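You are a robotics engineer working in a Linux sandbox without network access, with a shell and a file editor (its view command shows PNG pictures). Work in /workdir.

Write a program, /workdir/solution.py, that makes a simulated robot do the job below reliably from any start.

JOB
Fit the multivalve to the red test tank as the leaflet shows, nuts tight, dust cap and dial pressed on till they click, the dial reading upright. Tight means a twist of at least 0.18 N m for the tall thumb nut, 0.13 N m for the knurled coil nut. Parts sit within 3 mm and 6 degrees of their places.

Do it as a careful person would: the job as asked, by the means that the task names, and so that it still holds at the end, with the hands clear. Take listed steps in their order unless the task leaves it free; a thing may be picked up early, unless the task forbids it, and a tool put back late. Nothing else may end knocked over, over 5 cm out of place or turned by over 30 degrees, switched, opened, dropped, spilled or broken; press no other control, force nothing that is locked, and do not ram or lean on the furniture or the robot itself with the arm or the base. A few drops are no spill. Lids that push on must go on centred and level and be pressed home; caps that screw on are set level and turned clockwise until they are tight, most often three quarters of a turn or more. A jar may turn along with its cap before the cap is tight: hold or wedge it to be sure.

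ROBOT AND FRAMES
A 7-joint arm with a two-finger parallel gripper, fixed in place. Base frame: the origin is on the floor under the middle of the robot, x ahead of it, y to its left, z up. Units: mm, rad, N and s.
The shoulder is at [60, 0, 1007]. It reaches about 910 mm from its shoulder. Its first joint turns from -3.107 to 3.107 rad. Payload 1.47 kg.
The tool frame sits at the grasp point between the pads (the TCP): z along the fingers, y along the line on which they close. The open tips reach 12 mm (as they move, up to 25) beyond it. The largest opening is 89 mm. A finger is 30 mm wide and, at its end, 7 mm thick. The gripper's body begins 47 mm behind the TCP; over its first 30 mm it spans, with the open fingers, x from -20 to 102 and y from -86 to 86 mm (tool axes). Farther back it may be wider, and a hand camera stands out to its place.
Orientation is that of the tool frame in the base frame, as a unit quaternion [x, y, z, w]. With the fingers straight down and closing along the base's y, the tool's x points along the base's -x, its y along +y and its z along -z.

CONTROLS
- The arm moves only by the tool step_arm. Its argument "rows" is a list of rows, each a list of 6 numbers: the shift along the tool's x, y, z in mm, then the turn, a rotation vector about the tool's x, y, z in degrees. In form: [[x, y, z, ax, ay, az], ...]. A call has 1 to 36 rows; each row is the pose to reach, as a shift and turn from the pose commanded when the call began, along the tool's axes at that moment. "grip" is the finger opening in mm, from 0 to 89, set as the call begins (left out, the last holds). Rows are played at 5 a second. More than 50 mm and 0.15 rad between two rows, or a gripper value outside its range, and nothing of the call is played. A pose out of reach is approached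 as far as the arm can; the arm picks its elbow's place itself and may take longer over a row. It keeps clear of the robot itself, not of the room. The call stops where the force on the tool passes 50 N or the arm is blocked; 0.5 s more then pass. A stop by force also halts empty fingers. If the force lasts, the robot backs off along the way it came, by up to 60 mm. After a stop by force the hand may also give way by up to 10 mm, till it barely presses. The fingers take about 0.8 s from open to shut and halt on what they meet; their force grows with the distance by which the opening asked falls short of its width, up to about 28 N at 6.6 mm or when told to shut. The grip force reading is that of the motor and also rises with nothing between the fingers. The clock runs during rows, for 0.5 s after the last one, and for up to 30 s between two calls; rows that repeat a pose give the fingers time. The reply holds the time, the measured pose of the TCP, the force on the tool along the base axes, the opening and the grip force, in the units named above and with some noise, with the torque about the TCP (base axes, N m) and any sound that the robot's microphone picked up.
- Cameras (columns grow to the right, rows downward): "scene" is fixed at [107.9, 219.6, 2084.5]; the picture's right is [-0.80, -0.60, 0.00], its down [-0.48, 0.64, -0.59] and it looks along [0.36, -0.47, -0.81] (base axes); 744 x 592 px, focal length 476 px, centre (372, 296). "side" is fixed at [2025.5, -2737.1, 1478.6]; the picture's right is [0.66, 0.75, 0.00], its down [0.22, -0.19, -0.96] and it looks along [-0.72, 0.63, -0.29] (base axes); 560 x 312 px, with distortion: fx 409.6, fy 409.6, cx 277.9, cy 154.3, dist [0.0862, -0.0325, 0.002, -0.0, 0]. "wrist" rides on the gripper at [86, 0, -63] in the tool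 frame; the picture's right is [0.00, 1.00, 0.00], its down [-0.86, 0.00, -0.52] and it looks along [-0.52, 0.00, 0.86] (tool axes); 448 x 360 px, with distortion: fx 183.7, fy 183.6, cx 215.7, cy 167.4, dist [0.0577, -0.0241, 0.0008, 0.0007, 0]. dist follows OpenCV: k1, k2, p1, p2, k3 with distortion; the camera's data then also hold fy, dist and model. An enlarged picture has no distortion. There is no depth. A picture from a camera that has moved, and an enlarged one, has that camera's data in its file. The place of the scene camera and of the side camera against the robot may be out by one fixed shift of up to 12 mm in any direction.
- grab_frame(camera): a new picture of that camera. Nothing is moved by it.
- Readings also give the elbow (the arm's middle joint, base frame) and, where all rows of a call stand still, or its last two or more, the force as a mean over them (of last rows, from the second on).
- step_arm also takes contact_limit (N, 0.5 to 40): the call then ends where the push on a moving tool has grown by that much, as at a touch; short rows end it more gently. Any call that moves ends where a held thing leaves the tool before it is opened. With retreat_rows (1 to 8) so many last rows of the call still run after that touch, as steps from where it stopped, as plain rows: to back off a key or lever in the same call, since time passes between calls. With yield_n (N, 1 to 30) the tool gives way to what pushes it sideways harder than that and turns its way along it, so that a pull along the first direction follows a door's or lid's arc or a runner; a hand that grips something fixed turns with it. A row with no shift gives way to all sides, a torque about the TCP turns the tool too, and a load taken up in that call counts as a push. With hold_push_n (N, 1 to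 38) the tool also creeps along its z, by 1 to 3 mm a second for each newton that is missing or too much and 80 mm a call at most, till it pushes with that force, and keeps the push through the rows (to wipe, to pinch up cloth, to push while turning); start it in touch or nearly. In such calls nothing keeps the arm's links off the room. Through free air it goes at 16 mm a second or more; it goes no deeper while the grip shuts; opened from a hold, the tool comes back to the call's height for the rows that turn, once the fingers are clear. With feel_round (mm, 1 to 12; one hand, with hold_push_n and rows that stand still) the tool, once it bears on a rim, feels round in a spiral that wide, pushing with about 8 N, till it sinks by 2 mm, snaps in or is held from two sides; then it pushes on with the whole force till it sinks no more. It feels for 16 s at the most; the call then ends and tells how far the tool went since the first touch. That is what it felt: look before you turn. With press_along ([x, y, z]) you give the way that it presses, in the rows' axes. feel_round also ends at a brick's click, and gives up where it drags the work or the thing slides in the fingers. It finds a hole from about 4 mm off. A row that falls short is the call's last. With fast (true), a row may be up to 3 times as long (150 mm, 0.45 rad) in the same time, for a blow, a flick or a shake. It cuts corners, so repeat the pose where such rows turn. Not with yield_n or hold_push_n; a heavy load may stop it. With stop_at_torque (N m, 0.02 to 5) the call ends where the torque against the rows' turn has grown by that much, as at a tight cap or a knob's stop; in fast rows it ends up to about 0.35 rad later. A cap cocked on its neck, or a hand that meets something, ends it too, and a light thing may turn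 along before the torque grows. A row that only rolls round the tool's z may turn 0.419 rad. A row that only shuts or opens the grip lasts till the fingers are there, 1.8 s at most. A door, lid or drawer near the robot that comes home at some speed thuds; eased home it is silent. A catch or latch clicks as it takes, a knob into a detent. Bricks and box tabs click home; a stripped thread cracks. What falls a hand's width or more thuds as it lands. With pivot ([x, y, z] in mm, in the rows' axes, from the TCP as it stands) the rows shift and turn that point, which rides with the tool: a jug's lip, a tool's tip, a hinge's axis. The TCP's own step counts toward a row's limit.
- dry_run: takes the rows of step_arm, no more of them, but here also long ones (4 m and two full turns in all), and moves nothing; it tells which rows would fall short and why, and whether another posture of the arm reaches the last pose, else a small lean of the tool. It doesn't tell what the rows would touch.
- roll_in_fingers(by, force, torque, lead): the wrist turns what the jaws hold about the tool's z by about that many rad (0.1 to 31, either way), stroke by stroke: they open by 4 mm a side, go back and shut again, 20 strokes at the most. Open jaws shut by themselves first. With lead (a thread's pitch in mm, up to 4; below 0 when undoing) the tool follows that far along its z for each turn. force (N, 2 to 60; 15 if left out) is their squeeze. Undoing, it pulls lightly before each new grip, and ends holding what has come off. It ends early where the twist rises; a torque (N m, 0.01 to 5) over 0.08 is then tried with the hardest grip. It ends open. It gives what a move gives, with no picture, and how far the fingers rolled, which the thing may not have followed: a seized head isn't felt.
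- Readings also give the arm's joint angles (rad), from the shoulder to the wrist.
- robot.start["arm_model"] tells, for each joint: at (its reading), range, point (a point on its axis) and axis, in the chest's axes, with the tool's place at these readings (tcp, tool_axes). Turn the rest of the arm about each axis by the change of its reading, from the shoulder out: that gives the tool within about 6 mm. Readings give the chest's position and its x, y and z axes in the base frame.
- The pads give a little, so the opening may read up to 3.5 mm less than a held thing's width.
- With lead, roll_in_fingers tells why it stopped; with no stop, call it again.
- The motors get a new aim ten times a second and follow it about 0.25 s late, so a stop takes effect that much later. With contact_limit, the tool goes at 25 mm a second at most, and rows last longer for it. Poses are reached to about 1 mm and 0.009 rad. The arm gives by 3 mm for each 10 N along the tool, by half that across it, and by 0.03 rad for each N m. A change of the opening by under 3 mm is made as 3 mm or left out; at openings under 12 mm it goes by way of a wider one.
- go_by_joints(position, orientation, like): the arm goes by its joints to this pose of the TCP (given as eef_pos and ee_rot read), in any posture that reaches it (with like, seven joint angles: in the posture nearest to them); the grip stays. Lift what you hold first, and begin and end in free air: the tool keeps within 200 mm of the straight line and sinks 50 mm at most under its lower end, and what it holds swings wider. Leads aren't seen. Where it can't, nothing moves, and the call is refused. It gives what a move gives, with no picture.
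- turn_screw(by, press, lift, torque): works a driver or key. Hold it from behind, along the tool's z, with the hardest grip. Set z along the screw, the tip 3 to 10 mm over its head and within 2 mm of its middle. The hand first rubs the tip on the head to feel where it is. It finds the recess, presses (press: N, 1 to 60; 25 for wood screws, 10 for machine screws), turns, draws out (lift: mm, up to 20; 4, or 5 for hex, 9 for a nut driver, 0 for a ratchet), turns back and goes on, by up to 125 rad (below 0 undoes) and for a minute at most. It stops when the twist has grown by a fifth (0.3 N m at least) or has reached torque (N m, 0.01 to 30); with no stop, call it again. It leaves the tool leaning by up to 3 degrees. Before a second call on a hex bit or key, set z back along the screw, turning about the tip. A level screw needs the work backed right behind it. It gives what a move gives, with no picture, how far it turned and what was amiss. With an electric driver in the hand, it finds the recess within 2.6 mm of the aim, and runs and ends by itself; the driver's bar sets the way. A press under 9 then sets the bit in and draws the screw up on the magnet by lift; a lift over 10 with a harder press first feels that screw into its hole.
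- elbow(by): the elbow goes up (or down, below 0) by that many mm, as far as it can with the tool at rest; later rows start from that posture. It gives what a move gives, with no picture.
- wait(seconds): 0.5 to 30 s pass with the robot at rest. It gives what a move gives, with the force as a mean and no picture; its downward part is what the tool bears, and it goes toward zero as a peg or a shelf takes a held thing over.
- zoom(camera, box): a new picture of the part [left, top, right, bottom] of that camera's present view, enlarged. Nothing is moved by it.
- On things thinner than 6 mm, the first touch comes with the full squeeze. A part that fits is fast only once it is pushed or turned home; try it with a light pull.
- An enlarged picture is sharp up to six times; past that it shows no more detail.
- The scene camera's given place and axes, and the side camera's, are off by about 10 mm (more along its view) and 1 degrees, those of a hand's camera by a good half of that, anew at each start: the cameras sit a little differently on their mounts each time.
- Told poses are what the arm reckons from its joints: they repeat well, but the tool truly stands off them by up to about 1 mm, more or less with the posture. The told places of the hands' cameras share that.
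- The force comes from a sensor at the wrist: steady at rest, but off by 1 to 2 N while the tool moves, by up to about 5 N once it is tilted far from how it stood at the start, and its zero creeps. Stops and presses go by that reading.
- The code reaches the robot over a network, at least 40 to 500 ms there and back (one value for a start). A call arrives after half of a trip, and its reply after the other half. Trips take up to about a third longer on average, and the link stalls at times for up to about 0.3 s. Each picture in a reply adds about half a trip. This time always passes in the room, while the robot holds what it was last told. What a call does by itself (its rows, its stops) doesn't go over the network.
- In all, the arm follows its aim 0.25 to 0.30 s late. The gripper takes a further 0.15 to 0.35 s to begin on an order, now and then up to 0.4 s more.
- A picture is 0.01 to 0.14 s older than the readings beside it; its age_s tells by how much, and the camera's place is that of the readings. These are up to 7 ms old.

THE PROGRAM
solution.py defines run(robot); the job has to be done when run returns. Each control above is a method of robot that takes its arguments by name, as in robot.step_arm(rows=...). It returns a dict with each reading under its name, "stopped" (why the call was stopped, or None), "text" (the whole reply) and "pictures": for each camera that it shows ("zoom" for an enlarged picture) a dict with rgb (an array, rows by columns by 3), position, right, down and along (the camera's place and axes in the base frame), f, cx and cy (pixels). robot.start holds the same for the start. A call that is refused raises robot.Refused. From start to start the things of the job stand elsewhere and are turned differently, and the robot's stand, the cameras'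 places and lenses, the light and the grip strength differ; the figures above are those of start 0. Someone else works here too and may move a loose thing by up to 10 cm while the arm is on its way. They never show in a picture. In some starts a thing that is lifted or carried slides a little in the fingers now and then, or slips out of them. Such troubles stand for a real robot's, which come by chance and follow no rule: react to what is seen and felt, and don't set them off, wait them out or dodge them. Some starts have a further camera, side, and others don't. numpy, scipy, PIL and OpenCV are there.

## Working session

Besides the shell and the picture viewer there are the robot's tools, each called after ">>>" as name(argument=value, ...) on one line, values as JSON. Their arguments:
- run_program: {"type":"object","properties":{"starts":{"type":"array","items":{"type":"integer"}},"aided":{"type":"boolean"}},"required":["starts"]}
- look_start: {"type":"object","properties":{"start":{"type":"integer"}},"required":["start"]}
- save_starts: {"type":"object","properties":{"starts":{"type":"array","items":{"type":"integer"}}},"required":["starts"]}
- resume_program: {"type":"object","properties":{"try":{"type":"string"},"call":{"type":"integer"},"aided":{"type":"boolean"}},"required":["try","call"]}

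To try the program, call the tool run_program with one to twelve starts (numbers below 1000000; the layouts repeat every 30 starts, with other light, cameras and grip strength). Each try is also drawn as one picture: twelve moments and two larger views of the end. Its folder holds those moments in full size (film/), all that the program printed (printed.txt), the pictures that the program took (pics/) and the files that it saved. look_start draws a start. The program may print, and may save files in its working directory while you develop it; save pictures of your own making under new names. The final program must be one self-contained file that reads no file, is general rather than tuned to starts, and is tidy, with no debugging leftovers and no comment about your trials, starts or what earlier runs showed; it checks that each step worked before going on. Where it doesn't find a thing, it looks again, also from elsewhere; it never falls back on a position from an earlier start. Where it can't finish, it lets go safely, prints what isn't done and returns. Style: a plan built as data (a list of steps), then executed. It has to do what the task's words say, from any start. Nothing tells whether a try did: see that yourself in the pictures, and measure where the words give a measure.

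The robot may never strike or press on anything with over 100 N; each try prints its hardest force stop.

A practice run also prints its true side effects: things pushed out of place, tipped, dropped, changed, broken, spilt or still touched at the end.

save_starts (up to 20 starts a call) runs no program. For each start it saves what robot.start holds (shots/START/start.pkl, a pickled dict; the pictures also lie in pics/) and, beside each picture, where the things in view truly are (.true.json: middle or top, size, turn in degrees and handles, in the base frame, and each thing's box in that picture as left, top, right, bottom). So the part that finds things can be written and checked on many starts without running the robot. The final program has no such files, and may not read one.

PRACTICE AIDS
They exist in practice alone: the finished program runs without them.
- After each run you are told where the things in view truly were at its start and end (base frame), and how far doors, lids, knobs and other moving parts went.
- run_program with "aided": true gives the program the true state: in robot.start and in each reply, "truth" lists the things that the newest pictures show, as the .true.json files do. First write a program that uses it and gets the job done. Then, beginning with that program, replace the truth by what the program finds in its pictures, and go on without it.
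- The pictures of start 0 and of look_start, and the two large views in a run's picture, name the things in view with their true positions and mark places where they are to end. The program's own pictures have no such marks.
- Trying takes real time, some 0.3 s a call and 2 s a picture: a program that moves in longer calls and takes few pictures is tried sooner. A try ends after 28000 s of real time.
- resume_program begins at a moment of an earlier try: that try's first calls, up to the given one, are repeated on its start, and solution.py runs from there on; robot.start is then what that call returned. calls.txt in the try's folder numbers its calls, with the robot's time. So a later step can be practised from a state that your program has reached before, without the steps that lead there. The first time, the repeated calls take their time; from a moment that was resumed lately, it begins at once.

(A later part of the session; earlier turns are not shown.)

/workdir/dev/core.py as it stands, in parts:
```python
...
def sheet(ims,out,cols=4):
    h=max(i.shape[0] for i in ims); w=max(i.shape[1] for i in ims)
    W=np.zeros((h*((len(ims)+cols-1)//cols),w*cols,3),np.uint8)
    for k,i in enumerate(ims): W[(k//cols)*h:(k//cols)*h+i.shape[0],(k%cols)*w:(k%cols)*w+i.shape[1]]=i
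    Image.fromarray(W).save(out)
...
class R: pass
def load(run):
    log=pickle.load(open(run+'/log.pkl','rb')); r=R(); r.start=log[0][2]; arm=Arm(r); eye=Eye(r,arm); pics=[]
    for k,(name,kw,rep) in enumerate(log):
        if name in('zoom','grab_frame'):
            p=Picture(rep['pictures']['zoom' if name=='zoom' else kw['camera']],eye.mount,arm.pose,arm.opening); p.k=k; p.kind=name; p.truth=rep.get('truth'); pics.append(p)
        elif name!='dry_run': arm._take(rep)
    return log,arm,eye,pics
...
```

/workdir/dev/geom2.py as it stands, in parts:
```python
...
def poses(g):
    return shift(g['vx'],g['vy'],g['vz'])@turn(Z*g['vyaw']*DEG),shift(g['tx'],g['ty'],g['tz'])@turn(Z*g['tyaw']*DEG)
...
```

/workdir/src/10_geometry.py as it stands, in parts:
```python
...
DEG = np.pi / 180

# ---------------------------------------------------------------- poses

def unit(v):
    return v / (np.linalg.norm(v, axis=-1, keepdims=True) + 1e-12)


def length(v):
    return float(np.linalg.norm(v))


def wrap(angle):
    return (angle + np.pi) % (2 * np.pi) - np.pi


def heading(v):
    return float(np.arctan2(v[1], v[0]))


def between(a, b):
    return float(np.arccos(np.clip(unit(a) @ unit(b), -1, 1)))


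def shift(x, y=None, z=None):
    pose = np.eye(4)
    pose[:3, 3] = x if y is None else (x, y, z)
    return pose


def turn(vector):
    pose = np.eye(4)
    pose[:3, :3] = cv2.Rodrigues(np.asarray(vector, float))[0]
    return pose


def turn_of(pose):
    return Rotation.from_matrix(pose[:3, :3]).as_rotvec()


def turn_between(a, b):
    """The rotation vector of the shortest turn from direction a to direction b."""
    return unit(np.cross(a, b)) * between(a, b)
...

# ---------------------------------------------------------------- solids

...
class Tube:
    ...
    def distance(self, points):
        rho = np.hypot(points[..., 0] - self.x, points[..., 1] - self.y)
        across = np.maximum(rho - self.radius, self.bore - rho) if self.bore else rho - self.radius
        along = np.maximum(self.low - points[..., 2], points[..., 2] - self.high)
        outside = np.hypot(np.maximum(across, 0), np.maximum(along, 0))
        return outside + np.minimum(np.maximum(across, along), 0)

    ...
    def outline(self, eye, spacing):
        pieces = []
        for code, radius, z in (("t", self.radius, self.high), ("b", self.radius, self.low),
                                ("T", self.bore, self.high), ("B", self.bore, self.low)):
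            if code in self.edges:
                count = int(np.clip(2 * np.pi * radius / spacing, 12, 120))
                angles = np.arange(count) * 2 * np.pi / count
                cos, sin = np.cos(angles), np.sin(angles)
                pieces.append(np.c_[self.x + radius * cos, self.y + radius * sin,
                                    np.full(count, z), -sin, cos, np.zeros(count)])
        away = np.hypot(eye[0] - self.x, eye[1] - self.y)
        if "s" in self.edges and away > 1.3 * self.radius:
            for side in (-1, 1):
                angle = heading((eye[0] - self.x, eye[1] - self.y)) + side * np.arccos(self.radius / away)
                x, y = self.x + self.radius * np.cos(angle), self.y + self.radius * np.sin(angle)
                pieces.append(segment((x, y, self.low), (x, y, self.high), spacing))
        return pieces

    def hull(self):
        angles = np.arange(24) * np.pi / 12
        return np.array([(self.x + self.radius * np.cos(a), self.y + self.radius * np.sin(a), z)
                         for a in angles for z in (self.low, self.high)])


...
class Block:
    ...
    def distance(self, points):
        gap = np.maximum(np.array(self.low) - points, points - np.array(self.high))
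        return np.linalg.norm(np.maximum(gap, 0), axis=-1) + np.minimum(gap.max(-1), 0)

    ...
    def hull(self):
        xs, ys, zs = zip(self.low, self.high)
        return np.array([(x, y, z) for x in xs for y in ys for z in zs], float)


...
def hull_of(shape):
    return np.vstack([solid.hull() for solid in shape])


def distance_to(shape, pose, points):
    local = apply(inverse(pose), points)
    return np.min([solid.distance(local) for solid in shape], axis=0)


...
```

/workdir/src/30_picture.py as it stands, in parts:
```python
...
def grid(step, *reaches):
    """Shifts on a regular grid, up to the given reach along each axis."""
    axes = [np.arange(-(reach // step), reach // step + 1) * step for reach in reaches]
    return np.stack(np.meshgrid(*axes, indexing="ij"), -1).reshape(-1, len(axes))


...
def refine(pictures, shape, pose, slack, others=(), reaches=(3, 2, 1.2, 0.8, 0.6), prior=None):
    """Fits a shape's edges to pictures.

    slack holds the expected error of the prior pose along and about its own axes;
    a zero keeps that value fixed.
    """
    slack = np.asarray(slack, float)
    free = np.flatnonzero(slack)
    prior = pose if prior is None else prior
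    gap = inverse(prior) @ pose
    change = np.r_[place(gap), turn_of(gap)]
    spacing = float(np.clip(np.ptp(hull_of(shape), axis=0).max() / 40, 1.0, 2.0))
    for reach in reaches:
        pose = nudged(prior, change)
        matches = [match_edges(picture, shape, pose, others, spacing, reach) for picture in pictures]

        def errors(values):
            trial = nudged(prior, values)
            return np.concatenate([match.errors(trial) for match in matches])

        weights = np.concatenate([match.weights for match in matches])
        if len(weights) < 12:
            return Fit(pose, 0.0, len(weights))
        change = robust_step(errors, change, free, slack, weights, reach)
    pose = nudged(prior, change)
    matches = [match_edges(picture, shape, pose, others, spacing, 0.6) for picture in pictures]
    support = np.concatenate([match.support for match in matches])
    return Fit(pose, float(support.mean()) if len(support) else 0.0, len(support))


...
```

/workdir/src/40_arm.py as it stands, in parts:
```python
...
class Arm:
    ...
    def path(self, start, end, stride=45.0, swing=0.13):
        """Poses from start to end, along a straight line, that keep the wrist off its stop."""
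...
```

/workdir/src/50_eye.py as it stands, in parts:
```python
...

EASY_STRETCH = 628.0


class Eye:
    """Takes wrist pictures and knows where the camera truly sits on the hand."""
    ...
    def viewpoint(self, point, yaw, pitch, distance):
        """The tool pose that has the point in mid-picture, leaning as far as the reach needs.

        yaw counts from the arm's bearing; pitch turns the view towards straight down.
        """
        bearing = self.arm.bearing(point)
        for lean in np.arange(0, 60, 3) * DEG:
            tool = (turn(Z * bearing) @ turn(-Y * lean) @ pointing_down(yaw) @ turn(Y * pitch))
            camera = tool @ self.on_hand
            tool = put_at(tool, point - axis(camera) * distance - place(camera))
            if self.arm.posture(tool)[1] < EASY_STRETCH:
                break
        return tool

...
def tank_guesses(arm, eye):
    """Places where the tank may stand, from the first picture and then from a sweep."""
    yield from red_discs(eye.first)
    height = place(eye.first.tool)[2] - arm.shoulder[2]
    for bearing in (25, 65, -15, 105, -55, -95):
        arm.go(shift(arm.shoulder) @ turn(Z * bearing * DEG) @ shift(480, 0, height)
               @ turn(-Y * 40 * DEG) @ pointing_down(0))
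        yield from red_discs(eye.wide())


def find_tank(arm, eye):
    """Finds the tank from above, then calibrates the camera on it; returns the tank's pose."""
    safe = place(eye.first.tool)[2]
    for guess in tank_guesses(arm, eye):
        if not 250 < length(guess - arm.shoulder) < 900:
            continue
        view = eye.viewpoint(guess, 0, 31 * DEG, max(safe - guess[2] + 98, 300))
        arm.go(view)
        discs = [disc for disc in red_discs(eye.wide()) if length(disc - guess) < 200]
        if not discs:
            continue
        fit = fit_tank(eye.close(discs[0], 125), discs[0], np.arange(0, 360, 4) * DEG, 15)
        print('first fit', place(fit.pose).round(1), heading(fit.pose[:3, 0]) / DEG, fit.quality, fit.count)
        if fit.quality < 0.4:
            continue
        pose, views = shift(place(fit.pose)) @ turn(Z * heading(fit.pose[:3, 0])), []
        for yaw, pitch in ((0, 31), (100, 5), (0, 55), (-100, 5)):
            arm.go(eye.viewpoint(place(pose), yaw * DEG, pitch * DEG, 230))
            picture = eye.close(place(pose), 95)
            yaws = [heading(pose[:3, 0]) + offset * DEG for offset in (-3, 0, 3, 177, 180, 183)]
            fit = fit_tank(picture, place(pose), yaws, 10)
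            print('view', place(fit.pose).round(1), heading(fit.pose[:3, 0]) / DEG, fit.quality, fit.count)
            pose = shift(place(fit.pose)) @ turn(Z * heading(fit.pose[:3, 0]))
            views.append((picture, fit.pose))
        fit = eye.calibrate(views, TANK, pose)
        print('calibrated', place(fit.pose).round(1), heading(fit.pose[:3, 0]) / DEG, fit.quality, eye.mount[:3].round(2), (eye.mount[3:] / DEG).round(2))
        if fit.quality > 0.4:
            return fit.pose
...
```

View /tmp/a.png

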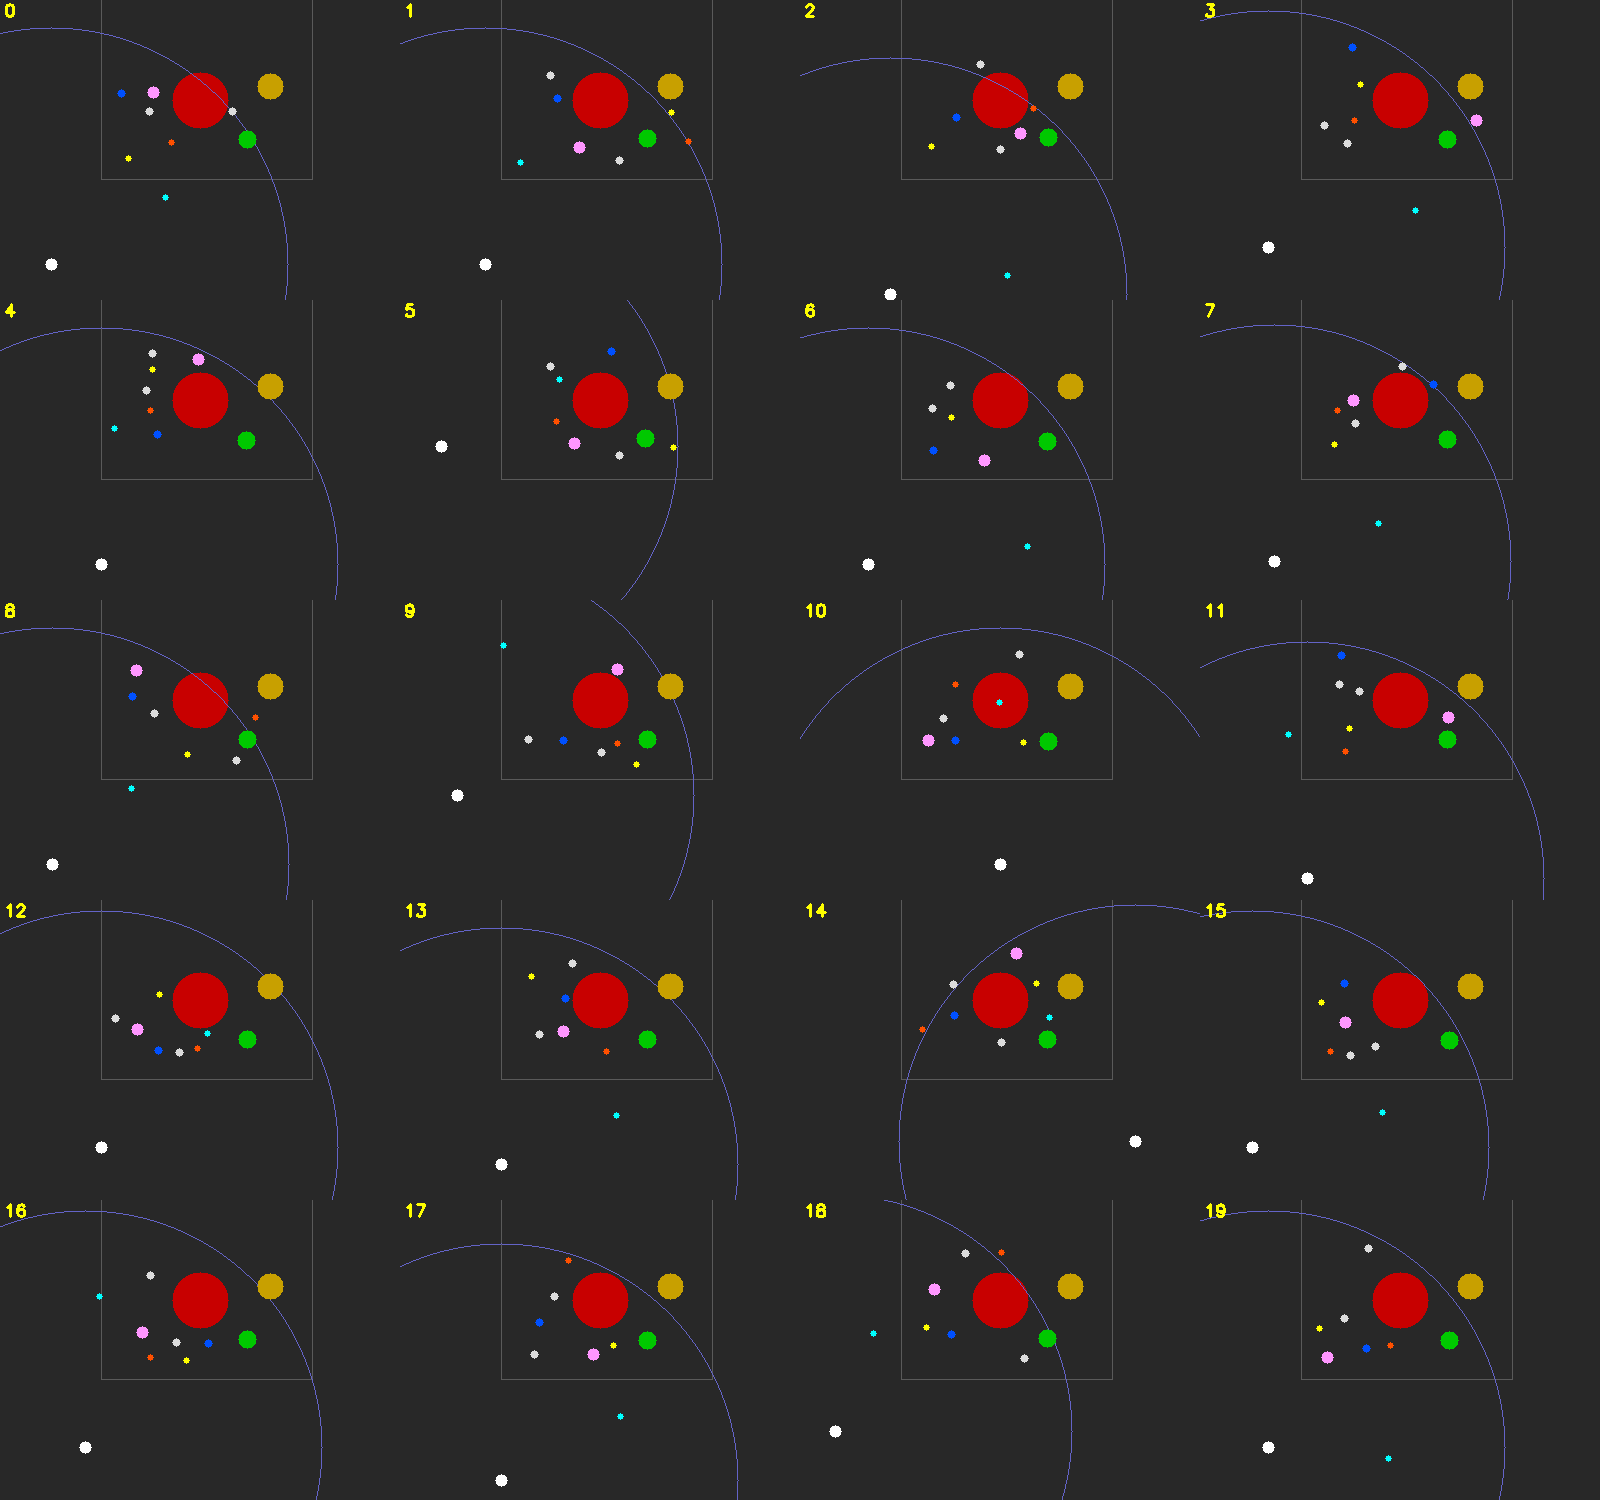

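```bash
cd /workdir && cat dev/t5.py; cat > /tmp/v.py <<'E'
import sys; sys.path.insert(0,'/workdir/dev')
from core import *
ims=[]
for s in (14,2,5,18):
    log,arm,eye,pics=load(f'/workdir/runs/011_start{s}')
    print(s,[(p.k,p.kind) for p in pics])
    ims.append(eye.first.rgb)
    ims+= [p.rgb for p in pics if p.kind=='grab_frame'][-1:]
    ims.append([p.rgb for p in pics if p.kind=='zoom'][0])
    ims.append([p.rgb for p in pics if p.kind=='zoom'][-1])
sheet(ims,'/tmp/a.png',4)
E
python3 /tmp/v.py
```

```text
import sys; sys.path.insert(0,'/workdir/dev')
from core import *
ims=[]
for run,(x,y,yaw) in (('011_start14',(788,393,-89)),('011_start2',(353,883,-10)),('011_start5',(550,448,-2)),('011_start18',(926,127,-53)),('012_start0',(964,112,-38))):
    log,arm,eye,pics=load('runs/'+run)
    eye.mount[:]={'011_start14':[1.26,-1.37,-2.2,.0063,.002,-.004],'011_start2':[5.26,2.16,-7.83,.005,.004,-.003],'011_start5':[.8,-4.55,-9.33,.0147,.0026,-.0047],'011_start18':[-1.14,4.32,1.1,-.0054,0,-.001],'012_start0':[1.33,-.99,2.43,-.0015,.0017,.0045]}[run]
    p=[p for p in pics if p.kind=='grab_frame' and p.k<6][-1]
    L=shift(x,y,740)@turn(Z*yaw*DEG)@shift(0,-96,0)@LEAFLET_LEAN
    ims.append(overlay(p,[(LEAFLET,L)],zoom=1.5,spacing=10))
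sheet(ims,'/tmp/a.png',3)
14 [(2, 'grab_frame'), (3, 'zoom'), (5, 'zoom'), (7, 'zoom'), (9, 'zoom'), (11, 'zoom')]
2 [(2, 'grab_frame'), (4, 'grab_frame'), (5, 'zoom'), (7, 'zoom'), (9, 'zoom'), (11, 'zoom'), (13, 'zoom')]
5 [(2, 'grab_frame'), (3, 'zoom'), (5, 'zoom'), (7, 'zoom'), (9, 'zoom'), (11, 'zoom')]
18 [(2, 'grab_frame'), (4, 'grab_frame'), (5, 'zoom'), (7, 'zoom'), (9, 'zoom'), (11, 'zoom'), (13, 'zoom')]
```

View /tmp/a.png

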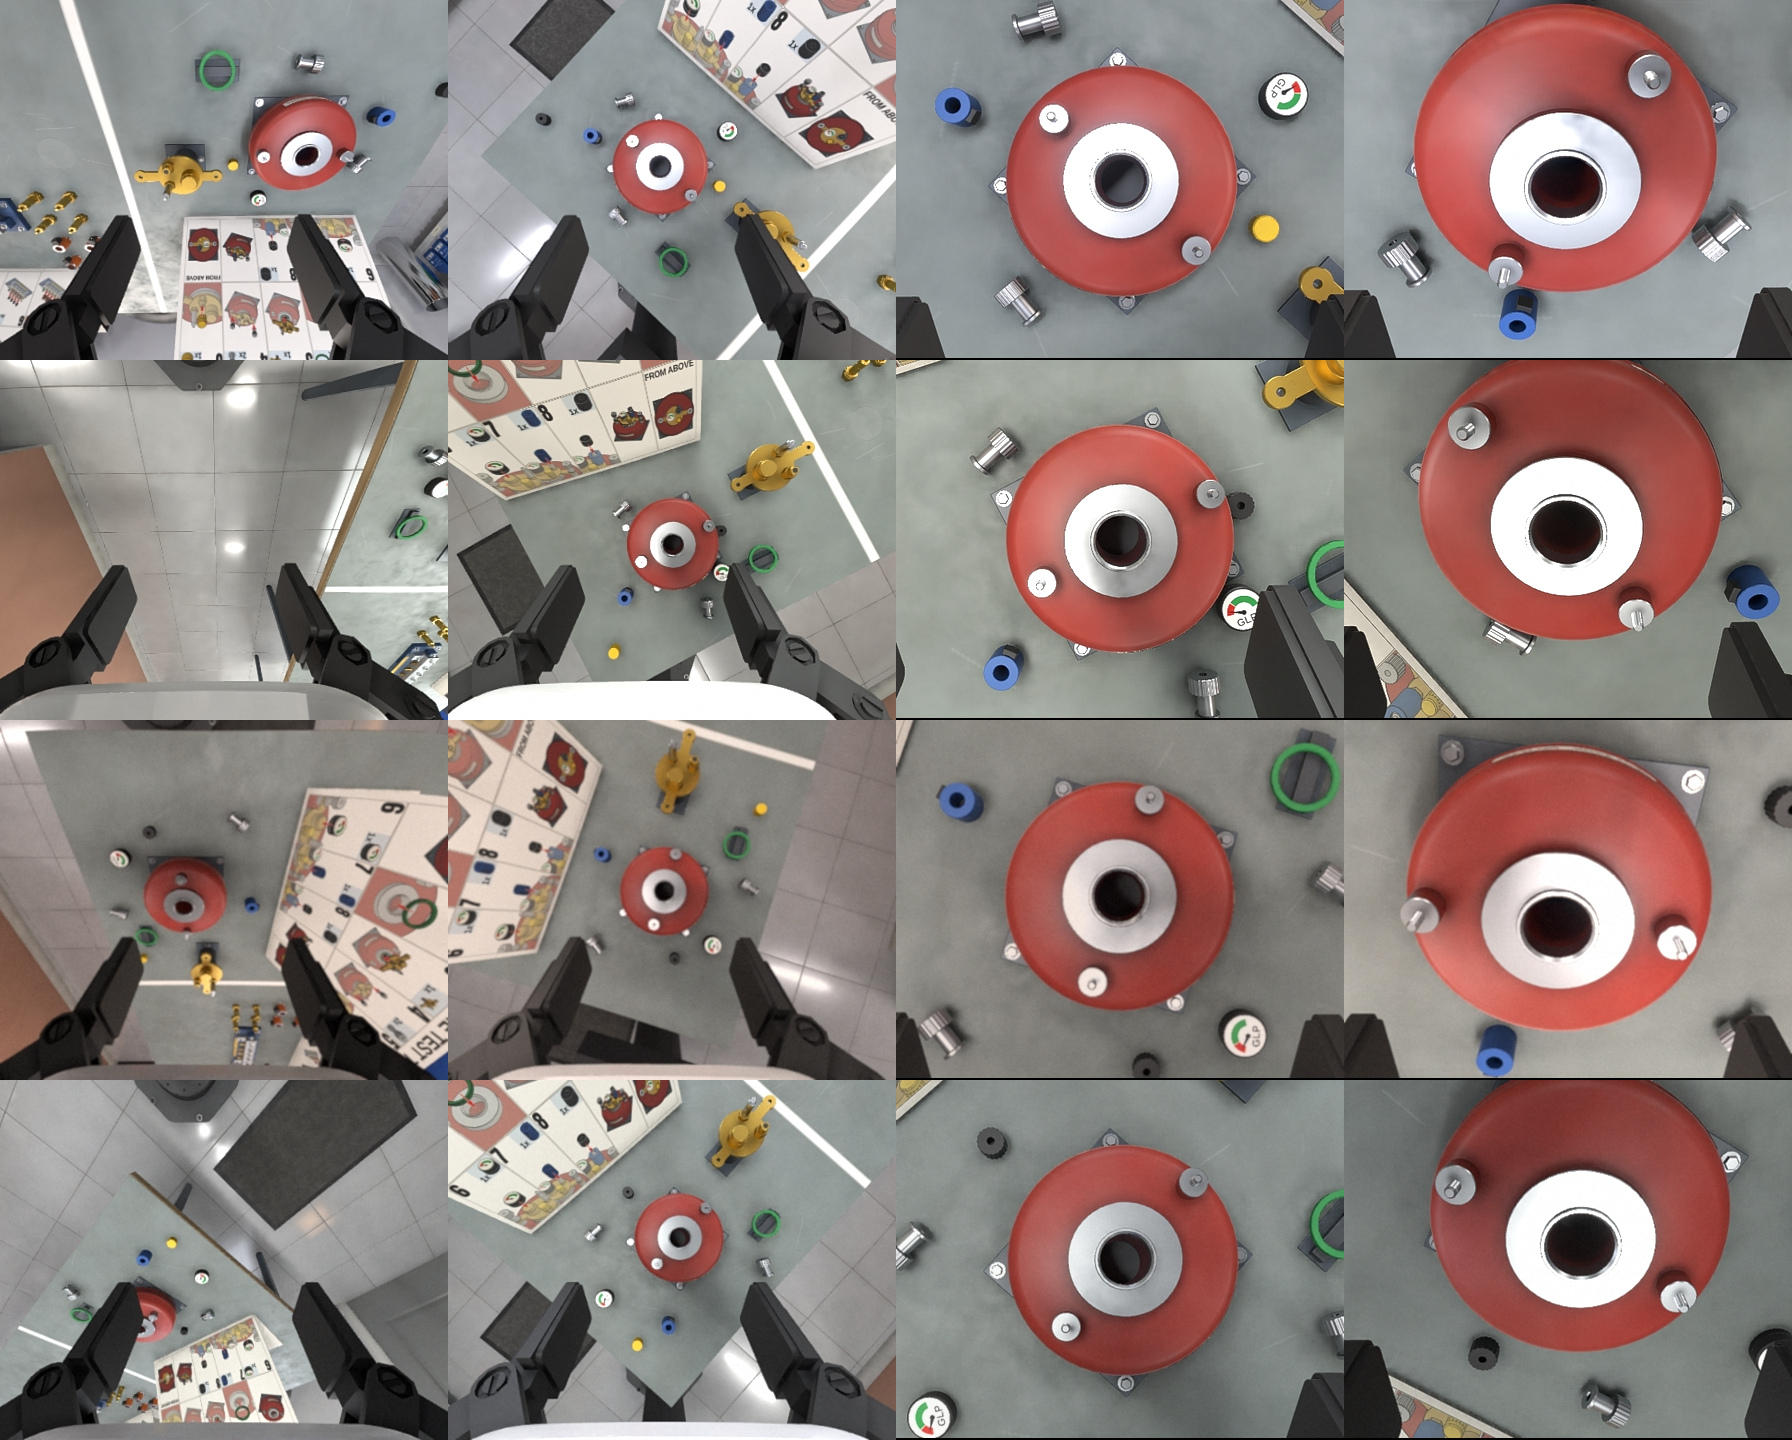

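```bash
cd /workdir && cp -r src /tmp/src_old && python3 - <<'E'
import re
p='src/10_geometry.py'; s=open(p).read()
a=s.index('# ---------------------------------------------------------------- poses')
b=s.index('# ---------------------------------------------------------------- solids')
new='''# ---------------------------------------------------------------- poses
# Most of these helpers also take stacks of vectors and poses.

def length(v):
    return np.linalg.norm(v, axis=-1)


def unit(v):
    return v / (length(v)[..., None] + 1e-12)


def dot(a, b):
    return (a * b).sum(-1)


def wrap(angle):
    return (angle + np.pi) % (2 * np.pi) - np.pi


def heading(v):
    return np.arctan2(v[..., 1], v[..., 0])


def between(a, b):
    return np.arccos(np.clip(dot(unit(a), unit(b)), -1, 1))


def circle(count):
    return np.arange(count) * 2 * np.pi / count


def choices(*values):
    """All combinations of the values, as one flat array for each of the lists."""
    return [column.ravel() for column in np.meshgrid(*values, indexing="ij")]


def shift(x, y=None, z=None):
    vector = np.asarray(x, float) if y is None else np.stack(np.broadcast_arrays(x, y, z), -1)
    pose = np.zeros(vector.shape[:-1] + (4, 4)) + np.eye(4)
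    pose[..., :3, 3] = vector
    return pose


def turn(vector, angle=None):
    """A turn by a rotation vector, or about a direction by an angle."""
    vector = np.asarray(vector if angle is None else vector * np.asarray(angle)[..., None], float)
    pose = shift(np.zeros_like(vector))
    pose[..., :3, :3] = Rotation.from_rotvec(vector.reshape(-1, 3)).as_matrix().reshape(vector.shape + (3,))
    return pose


def turn_of(pose):
    return Rotation.from_matrix(pose[..., :3, :3]).as_rotvec()


def turn_between(a, b):
    """The rotation vector of the shortest turn from direction a to direction b."""
    return unit(np.cross(a, b)) * between(a, b)[..., None]


def inverse(pose):
    return np.linalg.inv(pose)


def place(pose):
    return pose[..., :3, 3]


def axis(pose):
    return pose[..., :3, 2]


def yaw_of(pose):
    return heading(pose[..., :3, 0])


def apply(pose, points):
    points = np.asarray(points, float)
    offset = place(pose)[..., None, :] if pose.ndim > 2 and points.ndim > 1 else place(pose)
    return points @ np.swapaxes(pose[..., :3, :3], -1, -2) + offset


def put_at(pose, point):
    return shift(point - place(pose)) @ pose


def raised(pose, by):
    return shift(0, 0, by) @ pose


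def swung(pose, vector, pivot):
    """The pose after a turn about a point, both given in the base frame."""
    return shift(pivot) @ turn(vector) @ shift(-pivot) @ pose


def nudged(pose, change):
    """The pose after a shift and a turn, both given along its own axes."""
    return pose @ put_at(turn(change[3:6]), change[:3])


def gap(start, end):
    """The shift and the turn from one pose to another, along the axes of the first."""
    step = inverse(start) @ end
    return np.concatenate([place(step), turn_of(step)], -1)


def pointing_down(yaw):
    """A tool pose with the fingers straight down and the camera towards yaw."""
    return turn(Z, yaw) @ turn(X, np.pi)


'''
s=s[:a]+new+s[b:]
s=s.replace('''                count = int(np.clip(2 * np.pi * radius / spacing, 12, 120))
                angles = np.arange(count) * 2 * np.pi / count
''','''                count = int(np.clip(2 * np.pi * radius / spacing, 12, 120))
                angles = circle(count)
''').replace("heading((eye[0] - self.x, eye[1] - self.y))","np.arctan2(eye[1] - self.y, eye[0] - self.x)")
s=s.replace('''        angles = np.arange(24) * np.pi / 12
        return np.array([(self.x + self.radius * np.cos(a), self.y + self.radius * np.sin(a), z)
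                         for a in angles for z in (self.low, self.high)])''','''        angles, heights = choices(circle(24), (self.low, self.high))
        return np.c_[self.x + self.radius * np.cos(angles), self.y + self.radius * np.sin(angles), heights]''')
s=s.replace('''        xs, ys, zs = zip(self.low, self.high)
        return np.array([(x, y, z) for x in xs for y in ys for z in zs], float)''','''        return np.array(choices(*zip(self.low, self.high)), float).T''')
s=s.replace('''def distance_to(shape, pose, points):
    local = apply(inverse(pose), points)
    return np.min([solid.distance(local) for solid in shape], axis=0)
''','''def middle_of(shape, pose):
    hull = hull_of(shape)
    return apply(pose, (hull.min(0) + hull.max(0)) / 2)


def distance_to(shape, pose, points):
    local = apply(inverse(pose), points)
    return np.min([solid.distance(local) for solid in shape], axis=0)
''')
open(p,'w').write(s)

p='src/30_picture.py'; s=open(p).read()
s=s.replace('''    gap = inverse(prior) @ pose
    change = np.r_[place(gap), turn_of(gap)]
''','''    change = gap(prior, pose)
''')
s=s.replace('''    axes = [np.arange(-(reach // step), reach // step + 1) * step for reach in reaches]
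    return np.stack(np.meshgrid(*axes, indexing="ij"), -1).reshape(-1, len(axes))''','''    return np.array(choices(*[np.arange(-(reach // step), reach // step + 1) * step for reach in reaches])).T''')
open(p,'w').write(s)
E
cat > src/40_arm.py <<'E'
# ---------------------------------------------------------------- the arm

EASY_STRETCH = 628.0
FULL_STRETCH = 641.0


class Setback(Exception):
    """A step did not go as planned and has to be tried anew."""


class Dropped(Setback):
    """The held part has left the fingers."""


@dataclass
class Posture:
    """How the arm stands, elbow up, for a tool pose or a stack of them (approximate)."""
    wrist: np.ndarray
    forearm: np.ndarray
    stretch: np.ndarray
    twist: np.ndarray
    bend: np.ndarray
    roll: np.ndarray

    @property
    def strain(self):
        """A cost that grows towards the joints' limits and is infinite beyond them."""
        possible = ((self.stretch < FULL_STRETCH) & (self.stretch > 190) & (self.roll < 2.8)
                    & (self.bend > 0.3) & (self.bend < 2.3) & (self.twist < 1.7))
        cost = ((np.maximum(self.stretch - 620, 0) / 14) ** 2 + (np.maximum(280 - self.stretch, 0) / 40) ** 2
                + (self.roll / 2.2) ** 4 + (self.twist / 1.2) ** 2 + (np.maximum(0.7 - self.bend, 0) / 0.3) ** 2)
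        return np.where(possible, cost, np.inf)


class Arm:
    """Moves the tool to poses in the base frame and keeps the latest readings."""

    def __init__(self, robot):
        self.robot = robot
        self.sounds = []
        self._take(robot.start)
        self.aim = self.pose
        model = robot.start["arm_model"]
        joints = np.array(model["point"])
        self.shoulder = np.array(robot.start["chest position"]) + joints[0]
        self.upper_arm = length(joints[3] - joints[1])
        self.forearm = length(joints[5] - joints[3])
        hand_axis = np.array(model["axis"][6])
        hand = np.array(model["tcp"]) - joints[5]
        self.hand_length = hand @ hand_axis
        self.hand_offset = length(hand - hand_axis * self.hand_length)

    def _take(self, reply):
        self.reply = reply
        self.pose = shift(reply["eef_pos"])
        self.pose[:3, :3] = Rotation.from_quat(reply["ee_rot"]).as_matrix()
        self.opening = reply["opening"]
        self.force = np.array(reply.get("mean force", reply["contact_force"]), float)
        self.torque = np.array(reply["ft_torque"], float)
        self.sounds += [line for line in reply["text"].splitlines() if line.startswith("heard")]

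    def heard(self, *sounds):
        return any(sound in line for line in self.sounds for sound in sounds)

    def call(self, control, **arguments):
        """Runs a control that steers by itself; the aim is then where the tool stands."""
        self._take(getattr(self.robot, control)(**arguments))
        self.aim = self.pose
        return self.reply["stopped"] or ""

    def rows(self, poses):
        steps = gap(self.aim, np.array(poses))
        return np.round(np.c_[steps[:, :3], steps[:, 3:] / DEG], 3).tolist()

    def step(self, poses, loaded=False, **options):
        """One step_arm call through the poses; returns why it stopped, if it did."""
        self._take(self.robot.step_arm(rows=self.rows(poses), **options))
        stop, miss = self.reply["stopped"] or "", gap(poses[-1], self.pose)
        if stop or "measured one" in self.reply["text"] or (length(miss[:3]) > 8 and not loaded):
            self.aim = self.pose
        else:
            self.aim = poses[-1] if loaded else nudged(poses[-1], 0.2 * miss)
        if "left the tool" in stop:
            raise Dropped("the part slipped out of the fingers")
        return stop

    def grip(self, opening):
        self.step([self.aim] * 2, grip=float(np.clip(opening, 0, 89)))

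    def follow(self, poses, stride=45.0, **options):
        """Plays poses in as many rows and calls as they need; returns why it stopped, if it did."""
        rows, last = [], self.aim
        for pose in poses:
            step = gap(last, pose)
            count = int(max(length(step[:3]) / stride, length(step[3:]) / 0.14)) + 1
            rows += [nudged(last, step * (k + 1) / count) for k in range(count)]
            last = pose
        while rows:
            too_far = length(gap(self.aim, np.array(rows[:35]))[:, 3:]) > 2.8
            count = too_far.argmax() + 1 if too_far.any() else len(too_far)
            part, rows = rows[:count], rows[count:]
            stop = self.step(part if rows else part + part[-1:], **options)
            if stop or length(place(self.pose) - place(part[-1])) > 8:
                return stop or "it fell short"
        return ""

    def go(self, poses, **options):
        stop = self.follow(poses, **options)
        if stop:
            raise Setback(f"the arm did not get through: {stop}")

    def reaches(self, poses):
        """Asks the robot whether it could go through the poses from where it stands."""
        picks = np.unique(np.linspace(0, len(poses) - 1, 30).round().astype(int))
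        try:
            return "every row is in reach" in self.robot.dry_run(rows=self.rows([poses[k] for k in picks]))["text"]
        except self.robot.Refused:
            return True

    def bearing(self, point):
        return heading(point - self.shoulder)

    def angles(self, pose):
        """The tool's lean from straight down, and its yaw, counted on from the arm's bearing."""
        lean = turn_between(-Z, axis(pose))
        bearing = self.bearing(place(pose))
        return lean, bearing + wrap(yaw_of(turn(-lean) @ pose) - bearing)

    def line(self, start, end, stride=45.0):
        """Poses from start to end, along a straight line, that keep the wrist off its stop."""
        (lean0, yaw0), (lean1, yaw1) = self.angles(start), self.angles(end)
        if start is self.aim:
            roll = self.reply["joint angles"][6]
            yaw0 += 2 * np.pi * np.round((self.bearing(place(start)) - roll - yaw0) / (2 * np.pi))
        if length(gap(start, end)[3:]) < 0.1:
            yaw1 = yaw0 + wrap(yaw1 - yaw0)
        way = place(end) - place(start)
        count = int(max(length(way) / stride, (length(lean1 - lean0) + abs(yaw1 - yaw0)) / 0.13)) + 1
        t = np.arange(1, count + 1) / count
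        return (shift(place(start) + np.outer(t, way)) @ turn(lean0 + np.outer(t, lean1 - lean0))
                @ pointing_down(yaw0 + (yaw1 - yaw0) * t))

    def leaning(self, poses, pivot, limit=EASY_STRETCH):
        """The poses, each leant outwards about a point of the tool as far as the reach needs."""
        pivots = apply(poses, pivot)[:, None]
        sideways = unit(np.cross(pivots - self.shoulder, Z))
        options = swung(poses[:, None], sideways * np.arange(0, 50, 0.5)[:, None] * DEG, pivots)
        fits = self.posture(options).stretch <= np.reshape(limit, (-1, 1)) + 0.01
        return options[np.arange(len(poses)), fits.argmax(1)]

    def posture(self, pose):
        z = axis(pose)
        level = unit((place(pose) - self.shoulder) * (1, 1, 0))
        outward = dot(turn(turn_between(-Z, z))[..., :3, :3], level[..., None, :])
        for _ in range(5):
            wrist = place(pose) - z * self.hand_length - outward * self.hand_offset
            stretch = length(wrist - self.shoulder)
            line = unit(wrist - self.shoulder)
            side = unit(np.cross(Z, line))
            cosine = (stretch ** 2 + self.forearm ** 2 - self.upper_arm ** 2) / (2 * stretch * self.forearm)
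            droop = np.arccos(np.clip(cosine, -1, 1))[..., None] + 0.22
            forearm = line * np.cos(droop) + np.cross(side, line) * np.sin(droop)
            across = unit(forearm - z * dot(forearm, z)[..., None])
            outward = unit(outward + across * np.sign(dot(across, outward) + 1e-9)[..., None])
        return Posture(wrist, forearm, stretch, twist=between(np.cross(outward, z), side),
                       bend=np.arctan2(dot(forearm, outward), dot(forearm, z)),
                       roll=between(outward, pose[..., :3, 0]))


E
python3 - <<'E'
p='/workdir/src/50_eye.py'; s=open(p).read()
s=s.replace("EASY_STRETCH = 628.0\n\n\n","")
s=s.replace("self.arm.posture(tool)[1]","self.arm.posture(tool).stretch")
s=s.replace('''        arm.go(shift(arm.shoulder) @ turn(Z * bearing * DEG) @ shift(480, 0, height)
               @ turn(-Y * 40 * DEG) @ pointing_down(0))''','''        view = shift(arm.shoulder) @ turn(Z, bearing * DEG) @ shift(480, 0, height) @ turn(Y, -40 * DEG)
        arm.go(arm.line(arm.aim, view @ pointing_down(0)))''')
s=s.replace("arm.go(view)\n","arm.go(arm.line(arm.aim, view))\n").replace("arm.go(eye.viewpoint(place(pose), yaw * DEG, pitch * DEG, 230))","arm.go(arm.line(arm.aim, eye.viewpoint(place(pose), yaw * DEG, pitch * DEG, 230)))")
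import re
s=re.sub(r"\n *print\(.*\)(?=\n)","",s)
s=s.replace("heading(fit.pose[:3, 0])","yaw_of(fit.pose)").replace("heading(pose[:3, 0])","yaw_of(pose)")
open(p,'w').write(s)
E
cat > /tmp/v.py <<'E'
import sys; sys.path.insert(0,'/workdir/dev')
from core import *
import time
# posture model against true joints
for run in ('016_start0','017_start0','018_start0','020_start0'):
    log=pickle.load(open(f'/workdir/runs/{run}/log.pkl','rb')); r=R(); r.start=log[0][2]; arm=Arm(r)
    for k,(n,kw,rep) in enumerate(log):
        if 'eef_pos' in rep and k%9==0 and run=='020_start0':
            arm._take(rep); p=arm.posture(arm.pose); q=rep['joint angles']
            print(k,np.array([p.stretch,p.twist,p.bend,p.roll,p.strain]),np.array(q))
print(r.start['arm_model']['range'], arm.hand_length, arm.hand_offset)
t=time.time(); P=np.tile(arm.pose,(5000,1,1)); arm.posture(P); print(time.time()-t)
t=time.time()
for i in range(1000): nudged(arm.pose,np.zeros(6))
print(time.time()-t)
E
python3 /tmp/v.py; grep -h -i -B3 -A8 'left the tool' runs/00[789]*/printed.txt | cut -c1-220 | head -60
```

```text
0 [476.3    0.     1.5    2.88    inf] [-0.74 -0.29  0.4   1.9   0.11  1.51  2.78]
9 [331.61   0.01  -0.54   0.      inf] [ 0.27  0.25 -0.24  2.48 -0.1  -0.55  0.13]
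36 [638.59   0.     0.45   0.     2.47] [-0.1   1.26 -0.01  0.76  0.    0.44  0.01]
54 [471.98   0.61   0.16   0.7     inf] [ 0.33  0.45 -0.29  1.95 -0.16  0.11  0.36]
63 [418.75   0.     0.61   2.09   0.91] [-0.2   0.42  0.4   2.14 -0.27  0.63 -1.9 ]
72 [487.55   1.84  -1.03   0.37    inf] [ 0.58  0.49 -0.04  2.2  -1.36  0.96  2.58]
90 [639.23   0.     1.3    0.     1.89] [-0.13  1.07  0.29  0.74 -0.27  1.32  0.09]
108 [638.98   0.02   1.29   1.77   2.26] [ 0.06  1.07 -0.21  0.75  0.2   1.29  1.71]
[[-3.05433, 3.05433], [-2.02458, 2.05949], [-3.05433, 3.05433], [-0.05236, 3.15905], [-3.05433, 3.05433], [-1.65806, 3.10669], [-3.05433, 3.05433]] 246.72356 75.9900806507297
0.008972883224487305
0.016288042068481445
at t 37.7 p [611.5, 154.5, 775.2] F [-0.1, -0.3, 0.6] T [0.05, -0.01, 0.0] w 47.6 0.0
   !! ['mean force: [-0.14, -0.21, 0.4]']
valve coil t 39.5 p [611.5, 154.6, 775.3] F [-0.2, -0.2, 0.4] T [0.05, -0.02, 0.0] w 28.0 28.0
   !! ['heard: thud', 'stopped in row 8: the held thing left the tool; the commanded pose is now the measured one']
   !! ['heard: thud, thud']
   !! ['mean force: [0.34, 0.21, -0.29]']
at t 66.6 p [529.6, 69.9, 770.3] F [0.3, -0.1, 0.0] T [0.01, 0.05, 0.0] w 57.3 0.0
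   !! ['mean force: [0.31, -0.04, 0.05]']
level dial t 68.9 p [529.4, 70.0, 770.2] F [0.2, 0.0, 0.1] T [0.0, 0.04, 0.01] w 36.8 28.0
   !! ['mean force: [0.54, 0.03, -0.04]']
at t 94.4 p [434.3, 39.2, 770.5] F [0.3, 0.0, 0.2] T [0.0, 0.05, 0.0] w 43.3 0.0
   !! ['mean force: [0.35, 0.12, 0.13]']
--
at t 122.7 p [467.6, -12.3, 769.6] F [1.0, 0.4, -0.1] T [-0.06, 0.14, 0.0] w 45.6 0.1
   !! ['mean force: [1.02, 0.37, 0.02]']
tall thumb nut t 125.1 p [467.7, -12.2, 769.9] F [1.1, 0.4, 0.0] T [-0.06, 0.15, 0.0] w 34.9 27.6
   !! ['heard: thud', 'stopped in row 8: the held thing left the tool; the commanded pose is now the measured one']
   !! ['mean force: [0.55, 0.33, -0.01]']
```

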